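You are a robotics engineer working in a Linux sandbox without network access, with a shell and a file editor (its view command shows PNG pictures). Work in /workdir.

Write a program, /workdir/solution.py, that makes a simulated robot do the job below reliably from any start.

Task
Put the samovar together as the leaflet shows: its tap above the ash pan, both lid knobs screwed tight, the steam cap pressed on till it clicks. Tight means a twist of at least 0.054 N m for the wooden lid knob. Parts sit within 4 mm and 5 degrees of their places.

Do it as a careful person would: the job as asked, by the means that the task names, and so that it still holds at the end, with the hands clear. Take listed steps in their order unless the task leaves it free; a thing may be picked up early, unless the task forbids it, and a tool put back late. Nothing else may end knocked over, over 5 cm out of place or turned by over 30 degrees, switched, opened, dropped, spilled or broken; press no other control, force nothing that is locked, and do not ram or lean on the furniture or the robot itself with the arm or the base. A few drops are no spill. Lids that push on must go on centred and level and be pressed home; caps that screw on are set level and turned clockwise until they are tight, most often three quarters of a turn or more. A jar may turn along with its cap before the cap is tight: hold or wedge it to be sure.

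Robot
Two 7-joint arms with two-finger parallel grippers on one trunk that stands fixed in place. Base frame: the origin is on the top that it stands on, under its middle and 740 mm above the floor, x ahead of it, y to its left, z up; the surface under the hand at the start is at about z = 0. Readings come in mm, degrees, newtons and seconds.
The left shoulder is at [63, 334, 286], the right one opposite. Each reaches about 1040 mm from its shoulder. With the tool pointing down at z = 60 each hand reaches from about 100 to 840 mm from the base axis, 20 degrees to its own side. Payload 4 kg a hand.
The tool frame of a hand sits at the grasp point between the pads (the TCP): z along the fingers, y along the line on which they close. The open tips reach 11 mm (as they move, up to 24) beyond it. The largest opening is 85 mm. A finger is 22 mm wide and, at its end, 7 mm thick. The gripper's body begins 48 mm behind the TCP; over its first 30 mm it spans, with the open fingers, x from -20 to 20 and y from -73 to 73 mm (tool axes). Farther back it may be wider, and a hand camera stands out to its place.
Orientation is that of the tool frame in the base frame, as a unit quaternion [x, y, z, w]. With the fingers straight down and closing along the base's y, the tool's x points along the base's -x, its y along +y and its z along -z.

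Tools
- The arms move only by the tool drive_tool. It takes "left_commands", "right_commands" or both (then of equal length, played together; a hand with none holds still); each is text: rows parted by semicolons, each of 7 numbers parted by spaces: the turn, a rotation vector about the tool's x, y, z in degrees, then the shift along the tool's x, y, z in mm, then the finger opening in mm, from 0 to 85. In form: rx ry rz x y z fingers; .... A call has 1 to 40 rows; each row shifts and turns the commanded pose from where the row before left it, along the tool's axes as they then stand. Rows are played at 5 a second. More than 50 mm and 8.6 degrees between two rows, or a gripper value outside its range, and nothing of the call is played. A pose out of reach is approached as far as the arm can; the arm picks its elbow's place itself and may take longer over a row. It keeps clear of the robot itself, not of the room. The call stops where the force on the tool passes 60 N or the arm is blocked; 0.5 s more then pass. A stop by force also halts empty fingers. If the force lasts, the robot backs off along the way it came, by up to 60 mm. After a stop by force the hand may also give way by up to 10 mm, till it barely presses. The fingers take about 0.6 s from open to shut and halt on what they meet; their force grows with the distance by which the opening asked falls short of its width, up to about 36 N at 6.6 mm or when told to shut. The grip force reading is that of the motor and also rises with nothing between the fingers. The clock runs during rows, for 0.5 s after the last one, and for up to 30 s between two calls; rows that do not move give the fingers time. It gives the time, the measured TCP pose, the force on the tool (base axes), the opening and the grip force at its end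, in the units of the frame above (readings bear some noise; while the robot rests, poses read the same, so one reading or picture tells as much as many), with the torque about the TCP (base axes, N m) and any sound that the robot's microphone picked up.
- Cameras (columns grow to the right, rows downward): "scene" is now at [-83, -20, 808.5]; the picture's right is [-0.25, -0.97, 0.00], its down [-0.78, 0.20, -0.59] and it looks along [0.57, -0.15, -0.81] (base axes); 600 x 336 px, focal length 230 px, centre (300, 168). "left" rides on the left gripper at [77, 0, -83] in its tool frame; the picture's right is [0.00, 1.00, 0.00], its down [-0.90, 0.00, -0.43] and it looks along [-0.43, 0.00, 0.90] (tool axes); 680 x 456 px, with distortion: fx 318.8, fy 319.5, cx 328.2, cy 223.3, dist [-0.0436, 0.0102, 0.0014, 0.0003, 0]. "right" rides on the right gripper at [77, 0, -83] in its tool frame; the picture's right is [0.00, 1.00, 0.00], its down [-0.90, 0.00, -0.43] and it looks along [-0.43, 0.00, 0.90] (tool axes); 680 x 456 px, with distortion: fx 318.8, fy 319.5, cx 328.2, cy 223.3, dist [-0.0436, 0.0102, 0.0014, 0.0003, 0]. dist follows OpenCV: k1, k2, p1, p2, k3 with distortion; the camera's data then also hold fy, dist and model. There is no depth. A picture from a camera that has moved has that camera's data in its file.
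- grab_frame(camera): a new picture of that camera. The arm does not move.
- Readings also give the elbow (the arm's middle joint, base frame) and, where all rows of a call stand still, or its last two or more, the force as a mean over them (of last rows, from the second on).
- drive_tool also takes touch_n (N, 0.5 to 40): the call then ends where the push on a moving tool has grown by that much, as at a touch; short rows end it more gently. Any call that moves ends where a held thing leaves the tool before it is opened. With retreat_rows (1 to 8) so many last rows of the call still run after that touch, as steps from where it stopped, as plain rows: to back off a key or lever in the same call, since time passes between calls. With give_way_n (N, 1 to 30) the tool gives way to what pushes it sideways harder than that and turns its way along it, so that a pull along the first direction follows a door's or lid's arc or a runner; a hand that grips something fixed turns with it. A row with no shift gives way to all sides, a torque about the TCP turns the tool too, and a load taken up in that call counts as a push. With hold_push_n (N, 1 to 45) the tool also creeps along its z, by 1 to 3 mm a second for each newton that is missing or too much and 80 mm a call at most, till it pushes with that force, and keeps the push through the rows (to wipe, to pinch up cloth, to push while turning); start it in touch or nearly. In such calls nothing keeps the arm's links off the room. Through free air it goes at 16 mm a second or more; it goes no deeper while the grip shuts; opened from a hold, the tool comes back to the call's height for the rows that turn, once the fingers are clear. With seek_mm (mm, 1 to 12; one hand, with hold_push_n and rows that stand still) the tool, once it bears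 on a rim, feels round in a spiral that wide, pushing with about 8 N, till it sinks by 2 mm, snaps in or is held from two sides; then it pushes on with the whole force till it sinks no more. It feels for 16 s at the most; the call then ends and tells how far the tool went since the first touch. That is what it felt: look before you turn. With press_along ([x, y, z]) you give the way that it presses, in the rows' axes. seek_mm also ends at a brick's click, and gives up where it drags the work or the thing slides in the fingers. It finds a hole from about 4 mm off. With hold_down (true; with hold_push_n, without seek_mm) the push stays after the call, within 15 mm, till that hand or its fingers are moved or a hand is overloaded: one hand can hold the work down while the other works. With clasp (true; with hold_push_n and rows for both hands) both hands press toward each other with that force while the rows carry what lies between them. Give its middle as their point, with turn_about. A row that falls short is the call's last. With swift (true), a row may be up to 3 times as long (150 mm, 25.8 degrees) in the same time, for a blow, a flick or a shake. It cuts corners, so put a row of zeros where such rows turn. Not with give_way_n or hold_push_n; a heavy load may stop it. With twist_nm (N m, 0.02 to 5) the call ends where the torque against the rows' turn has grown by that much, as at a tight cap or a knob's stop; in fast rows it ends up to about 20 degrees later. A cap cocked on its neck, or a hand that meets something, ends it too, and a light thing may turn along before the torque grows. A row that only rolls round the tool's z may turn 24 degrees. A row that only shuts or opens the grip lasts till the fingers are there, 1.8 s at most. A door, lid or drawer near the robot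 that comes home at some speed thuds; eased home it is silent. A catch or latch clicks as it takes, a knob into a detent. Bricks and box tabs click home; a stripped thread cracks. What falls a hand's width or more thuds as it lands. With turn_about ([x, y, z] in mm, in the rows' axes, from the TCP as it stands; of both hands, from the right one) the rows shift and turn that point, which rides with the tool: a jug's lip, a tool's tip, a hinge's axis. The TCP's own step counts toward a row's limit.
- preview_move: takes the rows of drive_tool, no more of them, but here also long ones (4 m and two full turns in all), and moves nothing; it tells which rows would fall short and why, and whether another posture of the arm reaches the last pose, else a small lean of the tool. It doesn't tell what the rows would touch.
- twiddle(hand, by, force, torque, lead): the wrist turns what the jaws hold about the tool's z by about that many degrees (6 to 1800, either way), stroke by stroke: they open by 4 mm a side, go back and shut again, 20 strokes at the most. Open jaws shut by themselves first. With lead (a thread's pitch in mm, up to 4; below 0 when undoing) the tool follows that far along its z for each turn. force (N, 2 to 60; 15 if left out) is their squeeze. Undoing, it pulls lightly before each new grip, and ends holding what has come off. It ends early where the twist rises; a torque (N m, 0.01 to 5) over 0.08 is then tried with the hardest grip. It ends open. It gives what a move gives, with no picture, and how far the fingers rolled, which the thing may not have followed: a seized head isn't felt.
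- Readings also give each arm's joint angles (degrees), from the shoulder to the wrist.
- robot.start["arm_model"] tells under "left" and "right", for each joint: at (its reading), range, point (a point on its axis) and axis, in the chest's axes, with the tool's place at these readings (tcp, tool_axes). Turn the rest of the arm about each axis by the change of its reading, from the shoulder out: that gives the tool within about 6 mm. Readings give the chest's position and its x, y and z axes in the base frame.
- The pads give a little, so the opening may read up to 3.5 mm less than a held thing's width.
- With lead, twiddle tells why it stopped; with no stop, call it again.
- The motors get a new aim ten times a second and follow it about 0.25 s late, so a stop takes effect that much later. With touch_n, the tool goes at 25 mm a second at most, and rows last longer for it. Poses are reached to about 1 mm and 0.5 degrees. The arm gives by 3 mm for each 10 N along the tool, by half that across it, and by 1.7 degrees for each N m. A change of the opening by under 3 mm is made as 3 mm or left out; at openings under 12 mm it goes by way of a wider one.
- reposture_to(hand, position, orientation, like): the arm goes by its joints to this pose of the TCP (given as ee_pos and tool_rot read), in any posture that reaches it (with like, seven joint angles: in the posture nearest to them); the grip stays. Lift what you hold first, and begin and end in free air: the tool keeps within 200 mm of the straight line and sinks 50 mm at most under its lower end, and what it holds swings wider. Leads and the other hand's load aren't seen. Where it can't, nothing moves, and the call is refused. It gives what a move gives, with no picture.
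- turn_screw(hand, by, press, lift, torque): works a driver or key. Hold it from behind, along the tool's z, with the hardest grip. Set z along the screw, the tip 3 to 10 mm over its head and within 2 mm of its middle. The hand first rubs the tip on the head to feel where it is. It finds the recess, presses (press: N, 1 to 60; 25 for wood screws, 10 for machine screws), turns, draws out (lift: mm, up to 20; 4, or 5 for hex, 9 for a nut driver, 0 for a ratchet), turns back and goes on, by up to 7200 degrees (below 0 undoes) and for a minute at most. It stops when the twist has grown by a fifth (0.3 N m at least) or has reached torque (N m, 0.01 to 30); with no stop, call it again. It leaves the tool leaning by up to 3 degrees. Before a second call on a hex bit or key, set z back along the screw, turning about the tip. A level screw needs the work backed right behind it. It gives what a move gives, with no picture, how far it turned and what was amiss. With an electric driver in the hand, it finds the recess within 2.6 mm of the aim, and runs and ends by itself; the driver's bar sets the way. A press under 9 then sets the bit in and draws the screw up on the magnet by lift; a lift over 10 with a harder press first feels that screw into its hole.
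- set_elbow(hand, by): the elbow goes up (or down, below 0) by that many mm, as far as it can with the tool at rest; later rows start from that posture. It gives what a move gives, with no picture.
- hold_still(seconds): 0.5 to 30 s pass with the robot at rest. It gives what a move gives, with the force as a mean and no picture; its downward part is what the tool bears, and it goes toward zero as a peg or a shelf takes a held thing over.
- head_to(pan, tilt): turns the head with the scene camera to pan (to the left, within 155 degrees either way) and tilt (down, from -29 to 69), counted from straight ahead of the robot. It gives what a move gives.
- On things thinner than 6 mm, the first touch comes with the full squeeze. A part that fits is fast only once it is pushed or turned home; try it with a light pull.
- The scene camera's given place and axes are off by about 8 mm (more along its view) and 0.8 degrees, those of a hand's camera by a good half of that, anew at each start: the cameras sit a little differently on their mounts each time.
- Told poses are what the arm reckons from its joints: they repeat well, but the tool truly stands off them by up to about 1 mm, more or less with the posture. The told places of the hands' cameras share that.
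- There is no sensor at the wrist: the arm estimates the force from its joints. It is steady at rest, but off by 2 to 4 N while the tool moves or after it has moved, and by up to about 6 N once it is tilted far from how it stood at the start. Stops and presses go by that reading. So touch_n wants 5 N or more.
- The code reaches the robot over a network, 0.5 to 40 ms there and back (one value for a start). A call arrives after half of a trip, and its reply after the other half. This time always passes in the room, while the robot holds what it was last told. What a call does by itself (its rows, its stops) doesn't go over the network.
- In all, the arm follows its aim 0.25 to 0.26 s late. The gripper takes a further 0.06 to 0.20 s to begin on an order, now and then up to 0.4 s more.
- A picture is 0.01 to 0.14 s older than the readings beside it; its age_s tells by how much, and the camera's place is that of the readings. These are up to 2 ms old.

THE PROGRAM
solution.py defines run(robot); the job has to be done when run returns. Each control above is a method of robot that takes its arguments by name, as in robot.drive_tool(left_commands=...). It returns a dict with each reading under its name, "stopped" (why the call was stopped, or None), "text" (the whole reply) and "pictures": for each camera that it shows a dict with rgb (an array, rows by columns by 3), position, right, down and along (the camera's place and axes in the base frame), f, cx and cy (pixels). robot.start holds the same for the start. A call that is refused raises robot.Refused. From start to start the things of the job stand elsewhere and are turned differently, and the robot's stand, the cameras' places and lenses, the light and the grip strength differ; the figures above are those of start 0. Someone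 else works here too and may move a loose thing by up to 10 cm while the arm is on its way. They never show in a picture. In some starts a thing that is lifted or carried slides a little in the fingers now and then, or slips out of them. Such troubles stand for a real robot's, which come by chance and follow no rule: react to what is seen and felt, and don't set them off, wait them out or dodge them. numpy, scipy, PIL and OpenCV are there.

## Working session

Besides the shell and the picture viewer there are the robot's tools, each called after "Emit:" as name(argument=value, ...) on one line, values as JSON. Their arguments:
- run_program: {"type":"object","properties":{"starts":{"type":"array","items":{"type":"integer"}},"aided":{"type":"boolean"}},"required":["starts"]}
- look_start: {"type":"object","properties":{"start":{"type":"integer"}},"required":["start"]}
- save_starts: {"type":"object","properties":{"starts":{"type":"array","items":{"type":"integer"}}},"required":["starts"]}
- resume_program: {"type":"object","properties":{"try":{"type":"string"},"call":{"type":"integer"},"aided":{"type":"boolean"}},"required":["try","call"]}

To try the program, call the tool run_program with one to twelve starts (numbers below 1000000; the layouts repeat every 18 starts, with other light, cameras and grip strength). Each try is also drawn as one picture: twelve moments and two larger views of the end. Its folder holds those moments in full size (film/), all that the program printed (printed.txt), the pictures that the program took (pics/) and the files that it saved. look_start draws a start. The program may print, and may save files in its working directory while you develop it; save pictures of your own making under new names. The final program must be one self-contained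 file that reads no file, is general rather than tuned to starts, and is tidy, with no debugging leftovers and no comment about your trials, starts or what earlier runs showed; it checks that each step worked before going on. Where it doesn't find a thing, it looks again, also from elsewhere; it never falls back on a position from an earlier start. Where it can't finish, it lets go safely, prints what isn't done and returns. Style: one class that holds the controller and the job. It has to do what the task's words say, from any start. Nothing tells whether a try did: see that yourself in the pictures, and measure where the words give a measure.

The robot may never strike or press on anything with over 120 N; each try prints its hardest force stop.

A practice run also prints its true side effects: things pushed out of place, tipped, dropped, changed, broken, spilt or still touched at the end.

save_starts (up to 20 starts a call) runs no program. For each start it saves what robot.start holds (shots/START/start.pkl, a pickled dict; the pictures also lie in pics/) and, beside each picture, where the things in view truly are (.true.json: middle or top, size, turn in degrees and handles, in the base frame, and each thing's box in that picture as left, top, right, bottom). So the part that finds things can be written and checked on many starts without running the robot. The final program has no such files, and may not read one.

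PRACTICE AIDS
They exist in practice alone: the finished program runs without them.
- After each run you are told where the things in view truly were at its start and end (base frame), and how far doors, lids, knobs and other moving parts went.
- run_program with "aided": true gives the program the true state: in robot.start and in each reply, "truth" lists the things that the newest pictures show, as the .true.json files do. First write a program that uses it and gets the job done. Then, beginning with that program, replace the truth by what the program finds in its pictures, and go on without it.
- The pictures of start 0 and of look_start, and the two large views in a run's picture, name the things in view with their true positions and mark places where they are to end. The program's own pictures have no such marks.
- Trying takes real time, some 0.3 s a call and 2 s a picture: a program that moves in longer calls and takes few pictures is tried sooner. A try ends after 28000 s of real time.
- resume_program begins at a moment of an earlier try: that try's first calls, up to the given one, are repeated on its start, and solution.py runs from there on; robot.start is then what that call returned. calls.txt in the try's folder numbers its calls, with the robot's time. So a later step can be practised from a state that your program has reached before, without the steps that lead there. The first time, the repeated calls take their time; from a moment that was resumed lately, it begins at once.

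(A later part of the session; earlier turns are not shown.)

```bash
cd /workdir && cat src/d_arm.py src/e_steps.py
```

```text
# ---------------------------------------------------------------- the arms

HANDS = ('right', 'left')
SHOULDER = {'left': np.array([60, 330, 285.8]), 'right': np.array([60, -330, 285.8])}
SENSE = {'left': np.array([-1, 1, 1, 1, 1, 1, 1]), 'right': np.array([1, 1, -1, 1, -1, 1, -1])}
LOWEST = np.array([-175, -126, -175, 2, -175, 12, -175])
HIGHEST = np.array([175, 126, 175, 145, 175, 117, 175])
UPPER_ARM, FOREARM, WRIST_TO_TCP = 420.8, 314.4, 309.5
CAMERA = np.array([77.0, 0.0, -83.0])
POSTS = np.vstack([lathe([(0, 0), (radius, 0), (radius, top), (0, top)], (x, y, 0)).rows[::12, :3] for x, y, radius, top
                   in ((0, 0, 45, 130), (-110, 0, 30, 800), (60, 330, 55, 220), (60, -330, 55, 220))])


def pointing_down(at, yaw, lean=0.0, roll=0.0):
    """A tool pose with the fingers down, leant about their closing line and rolled across it."""
    return upright(at, yaw) @ frame(turn=(roll, 0, 0)) @ frame(turn=(0, 180 + lean, 0))


def heading_of(pose):
    """The yaw of a tool that points down."""
    return np.degrees(np.arctan2(-pose[0, 1], pose[1, 1]))


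def joint_angles(hand, pose):
    """The angles that reach the pose with the elbow high, and their least distance from a limit."""
    shoulder, wrist = SHOULDER[hand], carry(pose, -WRIST_TO_TCP * UP)
    span = np.linalg.norm(wrist - shoulder)
    if not 200 < span < UPPER_ARM + FOREARM - 4:
        return None, -1.0
    line = (wrist - shoulder) / span
    along = (UPPER_ARM ** 2 - FOREARM ** 2 + span ** 2) / (2 * span)
    upward, swing = unit(UP - line * line[2]), np.radians(np.arange(-40, 41, 5))[:, None]
    outward = np.cos(swing) * upward + np.sin(swing) * np.cross(line, upward)
    upper = unit(along * line + np.sqrt(UPPER_ARM ** 2 - along ** 2) * outward)
    back = upper[:, :2] @ line[:2] < 0
    first = np.c_[np.arctan2(upper[:, 1], upper[:, 0]) + np.pi * back, np.arccos(upper[:, 2]) * (1 - 2 * back)]
    turn = Rotation.from_euler('ZY', first)
    lower = turn.inv().apply(unit(wrist - shoulder - UPPER_ARM * upper))
    second = np.c_[np.arctan2(lower[:, 1], lower[:, 0]), np.arccos(lower[:, 2])]
    rest = (turn * Rotation.from_euler('ZY', second)).inv().as_matrix() @ (pose[:3, :3] * [-1, -1, 1])
    third = np.c_[np.arctan2(rest[:, 1, 2], rest[:, 0, 2]), np.arccos(np.clip(rest[:, 2, 2], -1, 1)),
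                  np.arctan2(rest[:, 2, 1], -rest[:, 2, 0])]
    angles = wrap(np.degrees(np.c_[first, second, third]) * SENSE[hand])
    margins = np.minimum(angles - LOWEST, HIGHEST - angles).min(1)
    best = np.argmax(np.minimum(margins, 15) - np.degrees(np.abs(swing[:, 0])) / 10)
    return angles[best], margins[best]


def arm_at(hand, angles):
    """The tool's pose at these angles, and points along the middle of the arm's links."""
    angles = np.asarray(angles, float) * SENSE[hand]
    pose, joints = frame(SHOULDER[hand]), [SHOULDER[hand]]
    for turns, length in zip(np.split(angles, [2, 4]), (UPPER_ARM, FOREARM, WRIST_TO_TCP)):
        pose[:3, :3] = pose[:3, :3] @ Rotation.from_euler('ZYZ'[:len(turns)], turns, degrees=True).as_matrix()
        pose[:3, 3] += pose[:3, 2] * length
        joints.append(pose[:3, 3].copy())
    joints[-1] = carry(pose, -170 * UP)
    return pose @ upright((0, 0, 0), 180), np.vstack([spaced(a, b, 40) for a, b in zip(joints, joints[1:])])


def room_over(floor, pose, opening):
    """How much room the hand's body has over a floor, up to 15 mm; none if its fingers point up or reach into it."""
    if tilt_of(pose) < 105 or carry(pose, finger_tips(opening))[:, 2].min() < floor + 0.5:
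        return 0
    skin = hand_body(round(opening)).skin[::3]
    return min(15, (skin @ pose[2, :3])[skin[:, 2] < -40].min() + pose[2, 3] - floor - 4)


def looking_at(point, distance, yaw, lean):
    """The tool pose that shows the point in the open part of the hand camera's picture."""
    pose = pointing_down((0, 0, 0), yaw, lean)
    sight = np.array([-np.sin(np.radians(17.5)), 0, np.cos(np.radians(17.5))])
    return moved(pose, point - carry(pose, CAMERA + distance * sight))


def higher_postures(hand, angles):
    """The posture and ever higher ones: straight up while that is in reach, then drawn back at the shoulder."""
    postures = [np.array(angles)]
    for _ in range(8):
        higher, margin = joint_angles(hand, raised(arm_at(hand, postures[-1])[0], 60))
        if margin < 3 or np.abs(higher - postures[-1]).max() > 45:
            higher = np.clip(postures[-1] + [0, -7, 0, 0, 0, 7, 0], LOWEST + 2, HIGHEST - 2)
        postures.append(higher)
    return [tuple(posture.tolist()) for posture in postures]


def postures_between(start, end):
    return np.linspace(start, end, int(np.abs(np.subtract(start, end)) @ [4, 4, 3, 3, 2, 2, 1] / 6) + 2)


def wrist_first_or_last(start, end):
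    """Stops between two postures that leave a long turn of the last joint to a quicker move of its own."""
    change = np.subtract(end, start)
    spare = np.sign(change[6]) * (abs(change[6]) - np.abs(change[:6]).max())
    if spare * np.sign(change[6]) < 30:
        return [[]]
    return [[(*start[:6], start[6] + spare)], [(*end[:6], end[6] - spare)], []]


# ---------------------------------------------------------------- the leaflet's steps

ALL_ROUND = tuple(range(0, 360, 30))
TENTHS = tuple(range(0, 360, 36))
HALVES = (0, 180)


def step(name, base, seat, depth, grips, alike=(0,), **more):
    """A part's seat on its base, how deep it goes in, its grips, and the turns that leave it looking alike.

    It may also have a way in other than downward, a height at which it rests proud until it is fastened, a choice of
    spins at its seat, a firmer push, another aim beyond its seat or short of it, less slack to slide in the fingers,
    another way left at which it may be let go, and a place where one finger nudges it round once it sits.
    """
    usual = dict(kind=name, way=-UP, proud=0.0, spins=alike, push=5, beyond=4.5, slack=16, short=depth / 2, nudges=[])
    return Record(name=name, base=base, seat=np.array(seat), depth=depth, grips=grips, alike=alike, **{**usual, **more})


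def varied(record, **changes):
    return Record(**{**vars(record), **changes})


def pinches(at, width, bite, yaws=(0,), leans=(0, -10, 10, -20, 20), roll=0, spare=14, about=(0,), cost=0):
    """Grips as tool poses in the part's frame, with the finger tips a bite beyond the point that they pinch.

    A part that is held by its middle is a little nearer to the camera's side than its outline suggests.
    """
    return [Record(pose=upright((0, 0, 0), turn) @ pointing_down(at, yaw, lean, roll if yaw < 180 else -roll)
                   @ frame(UP * (bite - finger_reach(width))), width=width, cost=cost + abs(lean) / 4,
                   pinch=frame(UP * (finger_reach(width) - bite), (0, -lean, 0)),
                   bias=frame((0 if any(at[:2]) else 0.7, 0, 0)),
                   opening=min(width + spare, 85), release=min(width + spare - 6, 85))
            for turn in about for yaw in yaws for lean in leans]


STEPS = [
    step('ash pan', 'foot', (0, -19.3, 20), 69, way=np.array([0.0, 1.0, 0.0]),
         grips=[*pinches((0, -41, 13), 15.8, 7, [90], (-10, -15, -20)),
                *pinches((0, -41, 13), 15.8, 7, [270], (10, 15, 20))], beyond=2, slack=10, short=3.3),
    step('grate', 'foot', (0, 0, 62.5), 21.5, pinches((0, 0, 20), 14, 12), TENTHS),
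    step('boiler', 'foot', (0, 0, 72.3), 12, pinches((0, 60.6, 115), 3, 20, HALVES, (0, -10, 10), roll=8, spare=28,
                                                     about=(0, 45, 135, 180, 225, 315)),
         spins=(1,), beyond=-5, short=7.5, nudges=pinches((0, -120, 28), 8.5, 8, [90], (-10, -20), spare=20)),
    step('tap plug', 'boiler', (0, -95, 28.7), 21.3, pinches((0, 0, 38), 27.8, 7, [90]), HALVES),
    step('flue pipe', 'boiler', (0, 0, 19.7), 13, pinches((0, 0, 138), 41.8, 13), ALL_ROUND),
    step('lid', 'boiler', (0, 0, 118), 43, pinches((0, 0, 16), 49.6, 2.5, range(45, 360, 90), [0]), slack=4,
         short=3.3),
    step('steam cap', 'lid', (0, 44, 12.5), 7, pinches((0, 0, 9), 15.8, 5), ALL_ROUND,
         proud=2.2, spins=(90, 270), push=12, beyond=6.6, slack=9, short=2.4),
    *[step(side + ' knob', 'lid', (x, 0, 12.5), 9, pinches((0, 0, 16), 20.8, 8, leans=[0]), ALL_ROUND,
           kind='knob', proud=4.2, spins=HALVES, push=12, beyond=6.6, slack=12, short=2.4)
      for side, x in (('left', -47), ('right', 47))],
    step('crown', 'flue pipe', (0, 0, 135.8), 14, pinches((0, 0, 36), 76.6, 9), ALL_ROUND),
    step('teapot', 'crown', (0, 0, 33.7), 7,
         grips=[*pinches((55.5, 0, 35), 8, 14, [0], (0, -10, 10)), *pinches((55.5, 0, 35), 8, 14, [180], [0], cost=8)]),
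    step('strainer', 'teapot', (0, 0, 34.3), 31.7, pinches((0, 0, 37), 53.8, 4), ALL_ROUND),
    step('teapot lid', 'strainer', (0, 0, 34.3), 6.3, pinches((0, 0, 24), 13.4, 5.5), ALL_ROUND, slack=8),
]


# Where else a part can be pinched: the point, the width there, the yaws and the roll of the closing line,
# and the turns about the part's axis at which the same holds.
SITES = {'ash pan': [((0, -41, 13), 15.8, (90, 270), roll, (0,)) for roll in (0, 90)]
         + [((0, 10, 11), 58.4, (90, 270), 0, (0,))],
         'tap plug': [((0, 0, 42), 5.2, (0,), 0, HALVES), ((0, 0, 38), 27.8, (90,), 0, HALVES),
                      ((0, 0, 19.5), 16.8, (0,), 0, ALL_ROUND)],
         'boiler': [((0, 60, 119), 5, HALVES, 8, ALL_ROUND)],
         'teapot': [((x, 0, 38), width, HALVES, 0, (0,)) for x, width in ((66, 8), (-61, 11))],
         **{kind: [((0, 0, z), width, (0,), 0, ALL_ROUND) for z, width in sites] for kind, sites in {
             'grate': [(20, 14), (2.3, 72.6)], 'flue pipe': [(z, 41.8) for z in (110, 138, 75, 38)],
             'lid': [(16, 49.6)], 'steam cap': [(9.5, 15.8)], 'knob': [(16, 20.8)], 'crown': [(36, 76.6), (7, 49.2)],
             'strainer': [(36.2, 53.8), (15, 44.5)], 'teapot lid': [(24, 13.4), (7, 52)]}.items()}}


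@lru_cache(maxsize=None)
def all_grips(kind):
    return [varied(grip, cost=rank, bias=np.eye(4)) for rank, (at, width, yaws, roll, about) in enumerate(SITES[kind])
            for grip in pinches(at, width, 6, yaws, range(-165, 181, 15), roll, 12, about)]


def leaves_room(points, grip):
    """Whether a part's points, given in the tool frame, lie where neither the fingers nor the palm go."""
    x, y, z = np.abs(points[:, 0]), np.abs(points[:, 1]), finger_reach(grip.width) - points[:, 2]
    fingers = (x < 11) & (z > 0) & (y > grip.width / 2 + 1.8) & (y < grip.opening / 2 + 15)
    return not (fingers | (z > 40) & (x < 21 + 1.2 * (z - 40)) & (y < 80)).any()


def salvage(step, pose, goal):
    """The step with all grips that a part allows as it rests now, for bringing it to rest like the goal."""
    grips, floor = [], floor_under(step.kind, pose)
    for grip in all_grips(step.kind):
        tool = pose @ grip.pose
        slant, slope = 180 - tilt_of(tool), abs(tool[2, 1])
        if slant < 70 and slope < 0.75:
            rise = max(0, floor + 1.5 - carry(tool, finger_tips(grip.width) + finger_tips(grip.opening))[:, 2].min())
            held = inverse(pose) @ raised(tool, rise)
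            if rise < 7 and leaves_room(carry(inverse(held), body_of(step.kind).skin), grip):
                grips.append(varied(grip, pose=held, cost=grip.cost + rise / 2 + slant / 20 + 20 * slope))
    any_spin = tilt_of(goal) < 1 or len(step.alike) > 2
    return varied(step, grips=grips, alike=(0,), spins=ALL_ROUND if any_spin else (0,))


def approach(step, grip, pose):
    """From the grip on a part to where the hand is well clear of it: upward, as far as the closing line allows."""
    tool = pose @ grip.pose
    height = carry(pose, body_of(step.kind).rows[:, :3])[:, 2].max() + 45 - tool[2, 3]
    return unit(UP - tool[:3, 1] * tool[2, 1]) * max(height, 12 - step.depth * step.way[2])
```

```bash
cd /workdir && sed -n 1,480p src/f_job.py
```

```text
# ---------------------------------------------------------------- the controller and the job

LARGEST_FIRST = ('boiler', 'lid', 'crown', 'foot', 'teapot', 'teapot lid', 'strainer', 'grate', 'flue pipe', 'ash pan',
                 'knob', 'steam cap', 'tap plug')
LANDMARKS = LARGEST_FIRST[:5]
CONVINCING = {**dict.fromkeys(LARGEST_FIRST, 0.44), 'lid': 0.5, 'ash pan': 0.52, 'teapot lid': 0.57, 'knob': 0.57,
              'steam cap': 0.56, 'tap plug': 0.38}
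FASTENED = ('steam cap', 'knob')
ANGULAR = {'foot': 3, 'tap plug': 6}
STATIONS = [('left', (500, 120)), ('right', (450, -450)), ('right', (540, -170)), ('right', (500, 80)),
            ('right', (220, -140)), ('left', (540, 330)), ('left', (280, 200)), ('right', (250, -560)),
            ('left', (350, 560))]
PECKS = [np.zeros(2)] + [radius * np.array([np.cos(angle), np.sin(angle)]) for radius, count in ((1.1, 5), (2.2, 7))
                         for angle in np.arange(count) * 4 * np.pi / count]
SLANTS = [(0, 0, 0)] + [tilt * upright((0, 0, 0), yaw)[:3, 0] for tilt in (5, 10) for yaw in range(0, 360, 45)]
CARRY_HEIGHT = 25
SET_DOWN = 55 * UP
STROKE, KNOB_TORQUE = 60, 0.075
ALLOWED = 0.85
ATTEMPTS = 12


class Setback(Exception):
    """Something went wrong that another attempt may mend."""


class DeadEnd(Exception):
    """The job cannot be finished."""


class SamovarAssembler:
    def __init__(self, robot):
        self.robot, self.state = robot, robot.start
        self.opening = dict.fromkeys(HANDS, 85.0)
        self.aim = {hand: self.tool(hand) for hand in HANDS}
        self.mounts = {hand: Record(change=np.zeros(6), known=False) for hand in HANDS}
        self.parts = {name: Record(name=name, kind=kind, body=body_of(kind), marks=marks_of(kind), pose=None, home=None,
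                                   taken_at=None, lost=True, seated=name == 'foot', joined=False, level=0.0, decoys=[],
                                   tried=[])
                      for name, kind in [('foot', 'foot')] + [(step.name, step.kind) for step in STEPS]}
        for step in STEPS:
            self.parts[step.name].level = self.parts[step.base].level + step.seat[2]
        self.foot = self.parts['foot']
        self.undone = [step.name for step in STEPS]
        self.leaflet = np.zeros((0, 3))
        self.overview = []
        self.held = None
        self.started = self.front_known = self.snapped = False

    # ------------------------------------------------------------ moving

    def tool(self, hand):
        pose = frame(self.state[hand + '_ee_pos'])
        pose[:3, :3] = Rotation.from_quat(self.state[hand + '_tool_rot']).as_matrix()
        return pose

    def drive(self, hand, steps, **options):
        """Play steps, each a pose relative to the one before; tells whether the call was stopped."""
        rows = [' '.join('%.3f' % v for v in [*turn_of(s), *s[:3, 3], self.opening[hand]]) for s in steps]
        self.state = self.robot.drive_tool(**{hand + '_commands': ';'.join(rows)}, **options)
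        aims = list(accumulate([self.aim[hand], *steps], np.matmul))
        tool, stopped = self.tool(hand), self.state['stopped']
        if stopped and "row's line" in stopped:
            line = unit((aims[-1] - aims[0])[:3, 3])
            nearest = min(aims, key=partial(distance, tool))
            self.aim[hand] = moved(nearest, line * ((tool - nearest)[:3, 3] @ line))
        else:
            self.aim[hand] = tool if stopped or distance(aims[-1], tool) > 3 else aims[-1]
        for sound in re.findall(r'\b(snap|click|pop)\b', ' '.join(re.findall(r'heard:(.*)', self.state['text']))):
            self.snapped = sound != 'pop'
        return stopped

    def glide(self, hand, goal, pace=25.0, **options):
        """Move straight to a pose nearby, by so many mm a row; tells whether the call was stopped."""
        change = inverse(self.aim[hand]) @ goal
        shift, turn = change[:3, 3], turn_of(change)
        count = int(np.clip(np.ceil(max(np.linalg.norm(shift) / pace, np.linalg.norm(turn) / 8.4) - 0.01), 0, 39))
        poses = [frame(shift * share, turn * share) for share in np.linspace(0, 1, count + 1)]
        return self.drive(hand, [inverse(a) @ b for a, b in zip(poses, poses[1:])] + [np.eye(4)], **options)

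    def jaws(self, hand, opening):
        self.opening[hand] = opening
        self.drive(hand, [np.eye(4)])
        return self.state[hand + '_width']

    def roll(self, hand, angle):
        """Turn the last joint by an angle."""
        count = min(int(abs(angle) // 8.4) + 1, 39)
        if self.drive(hand, [frame(turn=UP * angle * SENSE[hand][6] / count)] * count + [np.eye(4)]):
            raise Setback('the wrist was stopped')

    def known(self, *ignored):
        """The separate parts whose places are known, but for the one in hand."""
        return [part for part in self.parts.values() if not part.lost and not part.joined
                and not any(part is other for other in (*ignored, self.held and self.held.part))]

    def obstacles(self, *ignored):
        """A search tree of points on the things around, and on the robot's posts."""
        things = [carry(part.pose, part.body.skin) for part in self.known(*ignored)]
        return cKDTree(np.vstack([self.leaflet, POSTS, *things]), balanced_tree=False)

    def hand_points(self, hand, pose):
        """Points on the hand and on its load."""
        points = hand_body(round(self.state[hand + '_width'])).rough
        if self.held and self.held.hand == hand:
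            points = np.vstack([points, carry(self.held.pose, self.held.part.body.rough)])
        return carry(pose, points)

    def room_at(self, hand, angles, obstacles):
        """How much room the arm, its hand and their load have at these angles, up to 40 mm."""
        pose, links = arm_at(hand, angles)
        points = self.hand_points(hand, pose)
        return min(40, points[:, 2].min() - 8, obstacles.query(points, distance_upper_bound=40)[0].min(),
                   obstacles.query(links[4:], distance_upper_bound=105)[0].min() - 65)

    def first_free(self, hand, poses, room):
        """The first of the poses that is within reach and leaves that much room, or None."""
        obstacles = self.obstacles()
        for pose in poses:
            angles, margin = joint_angles(hand, pose)
            if margin > 4 and self.room_at(hand, angles, obstacles) >= room:
                return pose
        return None

    def way_to(self, hand, goal, rises=(9, 9), least=8):
        """Postures that lead to a pose, by way of as few higher ones as the things around allow; None if none do."""
        here, (there, margin) = np.array(self.state[hand + '_joint angles']), joint_angles(hand, goal)
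        if margin < 1:
            return None
        obstacles = self.obstacles()
        ample = min(28, 0.7 * self.room_at(hand, here, obstacles), 0.7 * self.room_at(hand, there, obstacles))
        ups, downs = higher_postures(hand, here), higher_postures(hand, there)

        @lru_cache(maxsize=None)
        def is_clear(a, b, needed):
            return all(self.room_at(hand, angles, obstacles) >= needed for angles in postures_between(a, b))

        ways = [[*ups[:up + 1:max(up * direct, 1)], *between, *downs[down::-max(down * direct, 1)]]
                for up, down in sorted(product(*map(range, rises)), key=sum) for direct in (1, 0)
                for between in wrist_first_or_last(ups[up], downs[down])]
        return next((way for needed in (ample, min(ample, least)) for way in ways
                     if all(is_clear(a, b, needed) for a, b in zip(way, way[1:]))), None)

    def follow(self, hand, way, goal):
        for before, angles in zip(way, way[1:]):
            if before[:6] == angles[:6]:
                self.roll(hand, angles[6] - before[6])
            else:
                self.reposture(hand, goal if angles is way[-1] else arm_at(hand, angles)[0], angles)
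            self.feel_load()

    def travel(self, hand, goal):
        way = self.way_to(hand, goal)
        if way is None:
            raise Setback('there is no clear way')
        self.follow(hand, way, goal)
        self.glide(hand, goal)

    def carry_low(self, hand, goal):
        """Take the load towards a high goal for as far as it can go just over the table, where it can't fall far."""
        back = (self.aim[hand] - goal)[:3, 3]
        for rises, share in product((0, 1), (0, 0.12, 0.24, 0.36, 0.48, 0.6, 0.72)):
            stop = moved(goal, back * [share, share, 1] + 60 * rises * UP)
            useful = np.linalg.norm(back[:2]) * (1 - share) > 50 and stop[2, 3] < goal[2, 3] - 30
            if useful and self.first_free(hand, [raised(stop, 20)], 40) is not None:
                way = self.way_to(hand, stop, (rises + 1, 1), 15)
                if way:
                    return self.follow(hand, way, stop)

    def reposture(self, hand, pose, angles, halvings=2):
        """Go to a posture by the joints; in halves, where the whole swing is refused."""
        try:
            self.state = self.robot.reposture_to(hand=hand, position=pose[:3, 3].tolist(), like=list(angles),
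                                                 orientation=Rotation.from_matrix(pose[:3, :3]).as_quat().tolist())
        except self.robot.Refused:
            if not halvings:
                raise
            halfway = (np.add(self.state[hand + '_joint angles'], angles) / 2).tolist()
            self.reposture(hand, arm_at(hand, halfway)[0], halfway, halvings - 1)
            return self.reposture(hand, pose, angles, halvings - 1)
        self.aim[hand] = self.tool(hand) if self.state['stopped'] else pose
        if self.state['stopped']:
            self.feel_load()
            raise Setback('the arm was stopped')

    def park(self, hand):
        goal = pointing_down((300, 540 * np.sign(SHOULDER[hand][1]), 380), 180)
        if distance(self.tool(hand), goal) > 20:
            self.travel(hand, goal)

    def rise_to(self, height):
        for hand in HANDS:
            poses = [arm_at(hand, angles)[0] for angles in higher_postures(hand, self.state[hand + '_joint angles'])]
            if poses[0][2, 3] < height - 5:
                self.glide(hand, next((pose for pose in poses if pose[2, 3] > height - 5), poses[-1]))

    def make_way_for(self, hand):
        self.park(HANDS[hand == HANDS[0]])

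    # ------------------------------------------------------------ seeing

    def look(self, hand):
        change, tool = self.mounts[hand].change, self.tool(hand)
        picture = {**self.robot.grab_frame(camera=hand)['pictures'][hand], 'position': carry(tool, CAMERA)}
        view = make_view(picture, frame(change[:3], change[3:]))
        view.hand, view.tool = hand, tool
        view.screens = [(hand_body(round(self.state[hand + '_width'])), tool)]
        view.free = free_pixels(view)
        if self.held and self.held.hand == hand:
            self.see_load(view)
            view.screens.append((self.held.part.body, self.held.part.pose))
        return view

    def look_all_round(self, hand, spot):
        """Four views from high over a spot, with the wrist turned on between them."""
        self.make_way_for(hand)
        rolls = np.array([-135, -45, 45, 135]) * (1 if self.state[hand + '_joint angles'][6] < 0 else -1)
        inward = unit(SHOULDER[hand][:2] - spot)
        choices = (joint_angles(hand, pointing_down((*(spot + inward * nearer), height), 180))
                   for nearer in range(0, 600, 40) for height in (max(335, self.stack_top() + 65), 335))
        obstacles = self.obstacles()
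        angles = next((angles for angles, margin in choices if margin > 8 and
                       all(self.room_at(hand, [*angles[:6], roll], obstacles) >= 35 for roll in rolls)), None)
        if angles is None:
            return []
        self.opening[hand] = 85
        self.travel(hand, arm_at(hand, [*angles[:6], rolls[0]])[0])
        views = [self.look(hand)]
        for turn in np.diff(rolls):
            self.roll(hand, turn)
            views.append(self.look(hand))
        return views

    def look_at(self, hand, point, away, sides, lean):
        """Slanting views of a point, from at least so far away and from about these bearings."""
        views = []
        for side in sides:
            choices = product((0, 20, -20, 40, -40), (0, 40, 95), (lean, lean + 10, lean - 15))
            pose = self.first_free(hand, (looking_at(point, away + more, side + 180 + turn, slant)
                                          for turn, more, slant in choices), 30)
            if pose is not None:
                self.travel(hand, pose)
                views.append(self.look(hand))
        return views

    def look_from(self, hand, part, sides, lean):
        """Slanting views of a part from close by."""
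        top = carry(part.pose, part.body.rough)[:, 2].max()
        point = np.r_[part.pose[:2, 3], max(top - 25, (top + part.pose[2, 3]) / 2)]
        return self.look_at(hand, point, 175 + 0.4 * np.ptp(part.body.rough[:, 0]), sides, lean)

    def scenery(self, *ignored):
        return [(part.body, part.pose) for part in self.known(*ignored)]

    def measure(self, part, views, leeway, reach):
        """Fit a part's pose to the views, within a reach of where it is thought to be and however it may be turned."""
        others, spans = self.scenery(part), dict(x=(reach, 1.5), y=(reach, 1.5))
        pose = likeliest(views, part.body, part.pose, spans, others)
        if part.marks:
            pose = likeliest(views, part.marks, pose, dict(yaw=(40, 1)), [*others, (part.body, pose)])
        found = fit([track(part.body, pose, leeway)], views, others, FINE)
        if part.kind in ANGULAR:
            pose = likeliest(views, part.body, part.pose, dict(spans, yaw=(42, ANGULAR[part.kind])), others)
            spun = fit([track(part.body, pose, leeway)], views, others, FINE)
            found = spun if spun.score > found.score + 0.1 * part.seated else found
        found.sure = found.score > (0.6 if part.seated and part.kind in FASTENED else 0.8) * CONVINCING[part.kind]
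        return found

    def place(self, part, pose):
        """Note a part's new pose, and move what sits on it along."""
        for step in STEPS:
            rider = self.parts[step.name]
            if step.base == part.name and rider.seated:
                self.place(rider, pose @ inverse(part.pose) @ rider.pose)
        part.pose = pose

    def note_seated(self, part, pose):
        self.place(part, upright((*pose[:2, 3], part.level), yaw_of(pose)))

    def calibrate(self, hand, views):
        """Find how the camera sits on the hand, from views of the larger parts from several sides."""
        mount, views = self.mounts[hand], [view for view in views if view.hand == hand]
        parts = [part for part in self.known() if part.kind in LANDMARKS]
        if not views:
            return
        things = ([(part.body, part.pose) for part in parts]
                  or [(body_of(kind), rough_place(views, kind)) for kind in ('lid', 'crown')])
        tracks = [track(body, pose, STANDING * (0.4 if parts else 1.5)) for body, pose in things]
        fit(tracks, views, scales=(() if mount.known else (18, 8, 4)) + FINE, mount=mount)
        mount.known = max(thing.score for thing in tracks) > 0.5
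        if not mount.known:
            mount.change = np.zeros(6)
            for view in views:
                view.pose = view.told

    def search(self, parts, views):
        """Look for these parts all over the table; once the work has begun, they may lie anywhere and anyhow."""
        for part in parts:
            part.lost = True
        views = [view for view in views if self.mounts[view.hand].known]
        if not views:
            return
        area = area_under(views)
        level = lru_cache(maxsize=20)(partial(level_edges, views, area))
        for part in sorted(parts, key=lambda part: LARGEST_FIRST.index(part.kind)):
            others, fits = self.scenery(), []
            taken = cKDTree(np.vstack([carry(pose, body.skin)[:, :2] for body, pose in others] + [(9e3, 9e3)]))
            floors = [part.level] if part.seated else [BOARD, 0] if self.started else [BOARD]
            for rest, floor in product(rests_of(part.kind) if self.started and not part.seated else [STANDS], floors):
                points = carry(resting(part.kind, rest), part.body.rough)
                clear = (spot for spot, match in peaks(*outline_map(level, part.kind, floor, rest), area, floor, 25)
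                         if match > 0.1 and np.mean(taken.query(carry(spot, points)[:, :2])[0] < 3) < 0.2
                         and misses_at(part, spot) < 2)
                for spot in islice(clear, 4):
                    near = [view for view in views if np.linalg.norm((view.pose - spot)[:2, 3]) < 330]
                    fits.append(settle(near, part.kind, rest, spot, others))
            best = max(fits, key=lambda found: found.score * min(found.seen, 50), default=None)
            if best and best.score > CONVINCING[part.kind] and best.seen > 40:
                part.pose, part.lost = best.pose, False

    def examine(self, part):
        """Look at a part that was found again from close by, to tell just how it rests."""
        spot = middle_of(part)
        hand, others, fits = self.nearest_hand(spot), self.scenery(part), []
        side = bearing(spot, SHOULDER[hand])
        self.make_way_for(hand)
        views = self.look_from(hand, part, (side - 65, side + 65), -15)
        for rest, floor in product(rests_of(part.kind), (BOARD, 0)):
            lying = resting(part.kind, rest)
            for yaw in range(0, 360, 30) if rest.tilt % 180 or part.kind in YAWS else [yaw_of(part.pose)]:
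                base, spans = upright((*spot, floor), yaw), dict(x=(6, 2), y=(6, 2), yaw=(15, 7.5))
                base = likeliest(views, part.body, base @ lying, spans, others, base) @ inverse(lying)
                fits.append(settle(views, part.kind, rest, base, others))
        level = max(fits, key=lambda found: found.score)
        askew = fit([track(part.body, level.pose, ASKEW, frame(carry(level.pose, part.body.rough.mean(0))))],
                    views, others, (3, 3, 2, 2, 1.5, 1.5, 1, 1, 0.8))
        best = askew if askew.score > 1.08 * level.score else level
        if best.score > 0.8 * CONVINCING[part.kind]:
            part.pose = best.pose
        elif views:
            part.decoys.append(spot)
            part.lost = True
        return best

    def tour(self, stations):
        """Look from one station after another, and tell after each what has been seen so far."""
        self.overview = []
        for hand, spot in stations:
            self.overview += self.look_all_round(hand, np.array(spot))
            yield self.overview

    def survey(self):
        """Find the parts, how the cameras sit on the hands, and where the leaflet stands."""
        self.rise_to(335)
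        for views in islice(self.tour(STATIONS), 3, None):
            for kinds in (LANDMARKS, LARGEST_FIRST):
                for hand in HANDS:
                    self.calibrate(hand, views)
                self.search([part for part in self.parts.values() if part.kind in kinds], views)
            if not len(self.leaflet):
                self.leaflet = leaflet_face([view for view in views if self.mounts[view.hand].known])
            if not any(part.lost for part in self.parts.values()):
                break
        if not any(mount.known for mount in self.mounts.values()):
            raise DeadEnd('the kit cannot be found')
        for part in self.known(self.foot):
            part.home = part.taken_at = part.pose
        self.started = True

    def find_again(self, part):
        """Search for a part that is not where it was, from over that place first."""
        stations = [*STATIONS[1:], STATIONS[0]]
        if part.pose is not None:
            spot = part.pose[:2, 3]
            hand = self.nearest_hand(spot)
            stations[:0] = [(hand, spot + nearer * unit(SHOULDER[hand][:2] - spot)) for nearer in (0, 130)]
        for views in self.tour(stations):
            for _ in range(3):
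                self.search([part], views[-16:])
                if part.lost:
                    break
                if not part.seated:
                    self.examine(part)
                if not part.lost:
                    return
        raise DeadEnd('the %s cannot be found' % part.name)

    def find_samovar_again(self):
        """Find the samovar after it was moved, by the topmost of its larger parts."""
        stack = [part for part in self.parts.values() if part.seated]
        anchor = [part for part in stack if part.kind in LANDMARKS][-1]
        before = anchor.pose
        self.rise_to(self.stack_top() + 65)
        for part in stack:
            part.lost = True
        self.find_again(anchor)
        for part in stack:
            part.lost = False
        self.front_known = len(stack) > 1
        if self.front_known:
            shift, anchor.pose = (anchor.pose - before)[:3, 3], before
            self.place(self.foot, moved(self.foot.pose, shift))
            self.review()

    def review(self):
        """Measure anew, from two sides, where the samovar stands and how its parts face."""
        boiler, spot = self.parts['boiler'], self.foot.pose[:2, 3]
        hand, front = self.nearest_hand(spot), yaw_of(self.foot.pose) - 90
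        self.make_way_for(hand)
        views = self.look_at(hand, np.r_[spot, 120 if boiler.seated else 50], 280, (front - 55, front + 55), -18)
        found = self.measure(boiler, views, LOOSELY_SEATED, 30) if boiler.seated else None
        reach = 6 if found and found.sure else 21
        if found and found.sure:
            self.place(self.foot, moved(self.foot.pose, (found.pose - boiler.pose)[:3, 3] * [1, 1, 0]))
        for part in self.stack():
            if part.kind in ('foot', 'boiler', 'tap plug', 'lid'):
                found = self.measure(part, views, ON_ITS_LEVEL, reach if part is self.foot else 3)
                if found.sure:
                    self.note_seated(part, found.pose)
                elif part is self.foot:
                    self.lose(part, 'the samovar has been moved')

    def lose(self, part, reason):
        """Give up a part's place; if it is built in, that goes for the whole samovar."""
        (self.foot if part.seated else part).lost = True
        raise Setback(reason)

    def miss(self, part):
        """Lose a part that is not at its place, and distrust what looks like it there."""
        if not part.seated:
            part.decoys.append(middle_of(part))
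        self.lose(part, 'it is not where it was')

    def nearest_hand(self, spot):
        hands = [hand for hand in HANDS if self.mounts[hand].known]
        return min(hands, key=lambda hand: np.linalg.norm(SHOULDER[hand][:2] - spot))

    def sides_of_foot(self):
        return [turned_by(self.foot.pose, turn) for turn in range(0, 360, 90)]

    def find_front(self):
        """Turn the foot's frame so that its front is the wall with the recess for the ash pan."""
        hand = self.nearest_hand(self.foot.pose[:2, 3])
        self.make_way_for(hand)

        def contrast(side, views):
            values = [value for view in views if (value := recess_contrast(view, side)) is not None]
            return np.median(values) if values else 0.1 - 0.02 * side[0, 1]

        seen = []
        for side in sorted(self.sides_of_foot(), key=lambda side: -contrast(side, self.overview)):
            self.foot.pose = side
            views = self.look_from(hand, self.foot, [yaw_of(side) - 90], -28)
            found = self.measure(self.foot, views, ON_ITS_LEVEL, 4.5)
            if views and not found.sure:
                self.lose(self.foot, 'the foot has been moved')
            seen.append((contrast(found.pose, views), found.pose))
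            if seen[-1][0] > 0.22:
                break
        self.foot.pose, self.front_known = max(seen, key=lambda pair: pair[0])[1], True

    # ------------------------------------------------------------ choosing grips

    def stack(self):
        return [part for part in self.known() if part.seated]

    def stack_top(self):
        return max(part.level + part.body.rows[:, 2].max() for part in self.parts.values() if part.seated)

    def goal_of(self, step):
        base = self.parts[step.base].pose
        return upright(carry(upright(base[:3, 3], yaw_of(base)), step.seat), yaw_of(self.foot.pose))

    def option(self, hand, pose, opening, obstacles, lead, floor):
        """How awkward it is to reach the pose from a lead away (infinite if it can't be), and the wrist's angle."""
        room = room_over(floor, pose, opening)
        for shift in (0, 20 * UP, 40 * UP, lead):
            if room >= 2.5:
```

```bash
cd /workdir && sed -n 480,760p src/f_job.py
```

```text
            if room >= 2.5:
                points = carry(moved(pose, shift), hand_body(round(opening)).skin[::3])
                room = min(room, obstacles.query(points, distance_upper_bound=room)[0].min())
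        angles, margin = joint_angles(hand, pose) if room >= 2.5 else (None, 0)
        if margin < 4:
            return np.inf, 0
        higher, higher_margin = joint_angles(hand, moved(pose, lead))
        margin, room = min(margin, higher_margin), min(room, obstacles.query(arm_at(hand, angles)[1][4:])[0].min() - 75)
        if margin < 4 or room < 2.5 or np.abs(angles - higher).max() > 60:
            return np.inf, 0
        return 40 / room + 40 / min(margin, 25), angles[6]

    def plan(self, step, start, goal, lead):
        """The hand, the grip and the turns of start and goal with which a part is best moved; None if there is none."""
        part, best = self.parts[step.name], Record(cost=np.inf)
        obstacles, floors = self.obstacles(part), [floor_under(step.kind, pose) for pose in (start, goal)]
        wrist_range = 120 if step.kind == 'knob' and goal[2, 3] > 100 else 180
        for grip, hand in product(sorted(step.grips, key=lambda grip: grip.cost), HANDS):
            basic = grip.cost + 4 * (self.tool(hand)[1, 3] * np.sign(SHOULDER[hand][1]) > 500)
            if basic + 8.5 >= best.cost or not self.mounts[hand].known:
                continue
            spins = [spin for spin in step.spins
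                     if room_over(floors[1], turned_by(goal, spin) @ grip.pose, grip.release) >= 2.5]
            picks = []
            for turn in step.alike if spins else ():
                pose, above = turned_by(start, turn) @ grip.pose, approach(step, grip, turned_by(start, turn))
                cost, wrist = self.option(hand, pose, grip.opening, obstacles, above, floors[0])
                repeats = sum(np.abs((pose - tried) / [0.1, 0.1, 0.1, 8]).max() < 1 for tried in part.tried)
                picks.append((turn, cost + 4 ** repeats - 1, wrist))
            drops = [(spin, *self.option(hand, turned_by(goal, spin) @ grip.pose, grip.release, obstacles, lead,
                                         floors[1]))
                     for spin in spins if min(pick[1] for pick in picks) < np.inf]
            for (turn, taking, first), (spin, placing, second) in product(picks, drops):
                rolling = abs(first - self.state[hand + '_joint angles'][6]) + abs(second - first) + abs(second) / 2
                cost = basic + taking + placing + rolling / 150
                if cost < best.cost and abs(second) < wrist_range:
                    best = Record(cost=cost, step=step, hand=hand, grip=grip, turn=turn, spin=spin)
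        return best if best.cost < np.inf else None

    def way_of(self, step):
        return self.goal_of(step)[:3, :3] @ step.way

    def lead_of(self, step):
        """From a part's seat to where it hovers clear of the samovar."""
        back = self.way_of(step) * (step.depth + 5) * (step.way[2] == 0)
        return UP * (self.stack_top() + 22 - self.parts[step.name].level) - back

    # ------------------------------------------------------------ taking

    def reach_for(self, plan):
        """Go over the part, make sure of its place, and bring the open fingers to either side of it."""
        part, hand, grip = self.parts[plan.step.name], plan.hand, plan.grip
        part.pose = turned_by(part.pose, plan.turn)
        above = approach(plan.step, grip, part.pose)
        self.make_way_for(hand)
        self.opening[hand] = grip.opening
        part.tried.append(part.pose @ grip.pose)
        self.travel(hand, moved(part.pose @ grip.pose, above))
        found = self.measure(part, [self.look(hand)], ON_ITS_LEVEL, 12)
        if not found.sure:
            self.miss(part)
        change = inverse(part.pose) @ found.pose
        self.place(part, found.pose)
        if np.linalg.norm(change[:3, 3]) > 6 or abs(yaw_of(change)) > 15:
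            raise Setback('it stands a little differently than was thought')
        self.glide(hand, moved(part.pose @ grip.pose, above - 15 * unit(above)), 6)
        if self.glide(hand, part.pose @ grip.pose, 5, touch_n=8):
            raise Setback('the fingers met something')

    def take(self, plan):
        """Grip the part, and note how it sits in the fingers."""
        part, step, hand, grip = self.parts[plan.step.name], plan.step, plan.hand, plan.grip
        self.reach_for(plan)
        width = self.jaws(hand, 0)
        view = self.look(hand)
        found = fit([track(part.body, part.pose, [1, 2, 0.2, 1, 0.3, 3], view.tool)], [view], self.scenery(part), FINE)
        if abs(width - grip.width) > 2.5 or found.score < 0.2:
            self.jaws(hand, grip.opening)
            if width < grip.width - 5:
                self.miss(part)
            raise Setback('the grip is not as it should be')
        in_hand = inverse(view.tool) @ found.pose
        self.held = Record(part=part, step=step, hand=hand, grip=grip, width=width, seen=True, score=np.inf,
                           pose=grip.bias @ in_hand, shown=in_hand)
        shown = self.follow_load(view, (0, dict(z=(3, 1))))
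        self.held.shown, self.held.score = inverse(view.tool) @ shown.pose, shown.score
        if carry(found.pose, part.body.rough)[:, 2].min() < BOARD + 6:
            part.taken_at = found.pose

    def feel_load(self):
        held = self.held
        if held and self.state[held.hand + '_width'] < min(held.width - 2, held.width / 2):
            self.let_go()
            self.lose(held.part, 'it slipped out of the fingers')

    def follow_load(self, view, *searches):
        """Fit the load to a view where it was, and where it may have slid or swung to if it no longer fits there."""
        held, others = self.held, self.scenery()
        body, before, pinch = held.part.body, view.tool @ held.shown, view.tool @ held.grip.pinch
        stayed = fit([track(body, before, SLIDING, pinch)], [view], others, FINE)
        if stayed.score > 0.9 * held.score:
            return stayed
        starts = [likeliest([view], body, moved(before, pinch[:3, 2] * out), spans, others, pinch)
                  for out, spans in searches]
        slid = max((fit([track(body, start, SLIDING, pinch)], [view], others, FINE) for start in starts),
                   key=lambda found: found.score)
        return slid if (slid.score - stayed.score - 0.04) * min(slid.seen, stayed.seen) > 2 else stayed

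    def see_load(self, view):
        """Keep up with a part that has slid or swung in the fingers."""
        self.feel_load()
        held = self.held
        along = held.step.slack / 2 - 4, dict(z=(held.step.slack / 2 + 4, 1), pitch=(27, 1.5))
        found = self.follow_load(view, along, (0, dict(x=(6, 1), pitch=(3, 1.5))))
        shown = inverse(view.tool) @ found.pose
        change = shown @ inverse(held.shown)
        at_pinch = inverse(held.grip.pinch) @ change @ held.grip.pinch
        if found.score > 0.72 * held.score and (np.linalg.norm(at_pinch[:3, 3]) > 1.5 or tilt_of(at_pinch) > 2.2):
            held.pose, held.shown = change @ held.pose, shown
        held.part.pose, held.seen = view.tool @ held.pose, found.score > 0.5 * held.score
        return found

    def lift(self):
        """Raise the load clear, drawing it out of its recess first if it is in one."""
        hand, step = self.held.hand, self.held.step
        pose, way = self.tool(hand) @ self.held.pose, self.way_of(step)
        left, bottom = distance(pose, self.goal_of(step)), carry(pose, self.held.part.body.rough)[:, 2].min()
        if way[2] == 0 and left < step.depth:
            self.glide(hand, moved(self.aim[hand], -way * (step.depth + 5 - left)), 4)
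        height = BOARD + CARRY_HEIGHT - bottom if bottom < BOARD + 6 else max(35, 12 - step.depth * way[2])
        self.glide(hand, raised(self.aim[hand], height), 8)
        self.feel_load()

    # ------------------------------------------------------------ placing

    def seat_of(self, step, spin):
        """The part's pose when it has been set on its base."""
        return raised(turned_by(self.goal_of(step), spin), step.proud)

    def bring(self, step, spin):
        """Carry the load to just before its seat, making sure of its base from two sides on the way."""
        held, hand, base = self.held, self.held.hand, self.parts[step.base]
        over_seat = moved(turned_by(self.goal_of(step), spin), self.lead_of(step))
        hover = over_seat @ inverse(held.pose)
        across = unit(hover[:3, 1] * [1, 1, 0])
        off_centre = held.pose[1, 3] if abs(held.pose[1, 3]) > 30 else (self.tool(hand) - hover)[:3, 3] @ across
        across *= np.copysign(55 + 0.55 * np.ptp(held.part.body.rough[:, 0]), off_centre)
        aside = self.first_free(hand, (moved(hover, across * share + UP * more)
                                       for share in (1, 0.7, -1, -0.7) for more in (0, 40, 80)), 15)
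        self.carry_low(hand, hover if aside is None else aside)
        self.travel(hand, hover if aside is None else aside)
        views = [self.look(hand)]
        if self.glide(hand, over_seat @ inverse(held.pose), 20):
            raise Setback('the load met something')
        views.append(self.look(hand))
        found = self.measure(base, views, ON_ITS_LEVEL, 6)
        if not found.sure:
            self.lose(base, 'the samovar has been moved')
        self.note_seated(base, found.pose)
        if tilt_of(held.part.pose) > 15 or not held.seen:
            raise Setback('it has turned in the fingers')
        back = UP * (step.way[2] == 0) - self.way_of(step) * (step.depth + 5 - step.proud)
        front = moved(self.seat_of(step, spin), back) @ inverse(held.pose)
        if self.aim[hand][2, 3] > front[2, 3] + 30:
            self.glide(hand, raised(front, 20), 10)
        if self.glide(hand, front, 5, touch_n=8):
            raise Setback('the load met something')

    def insert(self, step, spin):
        """Feel the load into its place and tell how much way is left; on a rim, try again where the rim pushed it."""
        held, hand, level = self.held, self.held.hand, step.way[2] == 0
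        seat, way, depth = self.seat_of(step, spin), self.way_of(step), step.depth - step.proud
        sides = np.array([np.cross(way, UP), UP / 2] if level else np.eye(3)[:2])
        lag = ((self.aim[hand] - self.tool(hand)) @ held.pose)[:3, 3]
        lag -= way * (lag @ way)
        pecks, pushed = list(PECKS), np.zeros(2)
        while pecks:
            self.look(hand)
            end = moved(seat, pecks.pop(0) @ sides + lag + 0.9 * UP * level) @ inverse(held.pose)
            self.glide(hand, moved(end, -way * (depth + 2.5)), 4)
            self.glide(hand, moved(end, way * step.beyond), 2 if level else 1.5, touch_n=step.push)
            pushed += sides @ (((self.tool(hand) - self.aim[hand]) @ held.pose)[:3, 3] + lag)
            self.look(hand)
            short = (seat - held.part.pose)[:3, 3] @ way
            if short < -3.5:
                raise Setback('nothing bears it')
            if short < step.short and tilt_of(inverse(seat) @ held.part.pose) < 6:
                return short
            self.glide(hand, moved(self.aim[hand], -way * (depth + 5 - short)), 4)
            pecks.sort(key=lambda offset: round(np.linalg.norm(offset - 1.5 * pushed), 1))
        raise Setback('it does not go in')

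    def let_go(self):
        held, self.held = self.held, None
        self.place(held.part, self.tool(held.hand) @ held.pose)
        self.jaws(held.hand, held.grip.release)

    def withdraw(self, hand):
        """Draw the open fingers off along their length, then rise clear of the things around."""
        self.glide(hand, self.aim[hand] @ frame(-30 * UP), 8)
        near = [carry(part.pose, part.body.rough)[:, 2].max() for part in self.known()
                if np.linalg.norm((part.pose - self.aim[hand])[:2, 3]) < 110]
        self.glide(hand, raised(self.aim[hand], max(max(near, default=0) + 55 - self.aim[hand][2, 3], 15)), 15)

    def set_down(self, spot):
        """Put the load on a free spot; just so, unless it has swung too far in the fingers for that."""
        held, hand, pose = self.held, self.held.hand, spot
        if self.first_free(hand, [raised(pose, CARRY_HEIGHT) @ inverse(held.pose)], 5) is None:
            pose = spot @ held.grip.pose @ held.pose
            pose = raised(pose, floor_under(held.part.kind, spot) - carry(pose, held.part.body.rough)[:, 2].min())
        self.travel(hand, raised(pose, CARRY_HEIGHT) @ inverse(held.pose))
        self.look(hand)
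        if not self.glide(hand, raised(pose, 9) @ inverse(held.pose), 4, touch_n=8):
            self.glide(hand, raised(pose, -5) @ inverse(held.pose), 1.5, touch_n=5)
        self.feel_load()
        self.let_go()
        held.part.pose = spot
        self.withdraw(hand)

    # ------------------------------------------------------------ fastening

    def screw_tight(self, hand):
        """Turn the knob between the fingers clockwise, a stroke at a time, until it resists twice running.

        A light squeeze drags the lid round least; a firmer one is used if the knob should long have been tight.
        """
        middle, stops = self.aim[hand], 0
        for count in range(48):
            if self.glide(hand, turned_by(raised(middle, -min(0.135 * count, 3.2)), -STROKE / 2)):
                raise Setback('the fingers met something')
            self.state = self.robot.twiddle(hand=hand, by=STROKE, force=6 if count < 28 else 15, torque=KNOB_TORQUE,
                                            lead=1.0)
            self.aim[hand] = self.tool(hand)
            stops = stops + 1 if self.state['stopped'] else 0
            if stops == 2:
                self.glide(hand, raised(middle, -3))
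                return
        raise Setback('it does not get tight')

    def press_home(self, hand, part):
        """Press the cap with the shut finger tips, ever harder, until it snaps on."""
        tips = part.pose[:3, 3] + UP * (np.ptp(part.body.rows[:, 2]) + finger_reach(0))
        pose = pointing_down(tips, heading_of(self.aim[hand]))
        self.glide(hand, self.aim[hand] @ frame(-25 * UP), 8)
        self.jaws(hand, 0)
        self.glide(hand, raised(pose, 9), 4)
        for force in (16, 28, 40, 40):
            self.glide(hand, raised(pose, 2), 4)
            self.glide(hand, raised(pose, -19), 1, touch_n=force)
            if self.snapped:
                return
        raise Setback('it does not click')

    # ------------------------------------------------------------ the job

    def twist(self, step, pose):
        """How far a part is turned against the foot, as far as it can be turned and that shows."""
        if step.alike is ALL_ROUND or step.way[2] == 0:
            return 0
        return wrap(yaw_of(pose) - yaw_of(self.foot.pose), 360 / len(step.alike))

    def misfit(self, step, pose):
        """How far a part stands off its seat, as a share of what is allowed; a twist is mended on the spot."""
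        off = inverse(self.goal_of(step)) @ pose
        return max(np.linalg.norm(off[:3, 3] / ((7, 7, 2.5) if step.proud else 4)), tilt_of(off) / 5)

    def inspect(self, step, views):
        """Find a part on or about its seat, level or askew, from two more sides."""
        part, fits = self.parts[step.name], []
        hand = self.nearest_hand(part.pose[:2, 3])
        side = yaw_of(self.foot.pose) - 90
        self.make_way_for(hand)
        self.note_seated(part, part.pose)
        views, level = views + self.look_from(hand, part, (side - 70, side + 70), -15), part.pose
        for slant in SLANTS:
            pace = 2.5 if fits else 1.5
            spans = dict(x=(12.5, pace), y=(12.5, pace), z=(10, pace))
            part.pose = likeliest(views, part.body, moved(level, 2 * UP, slant), spans, self.scenery(part))
            fits.append(self.measure(part, views, LOOSELY_SEATED, 1.5))
            if fits[0].sure and self.misfit(step, fits[0].pose) < 0.6:
                break
```

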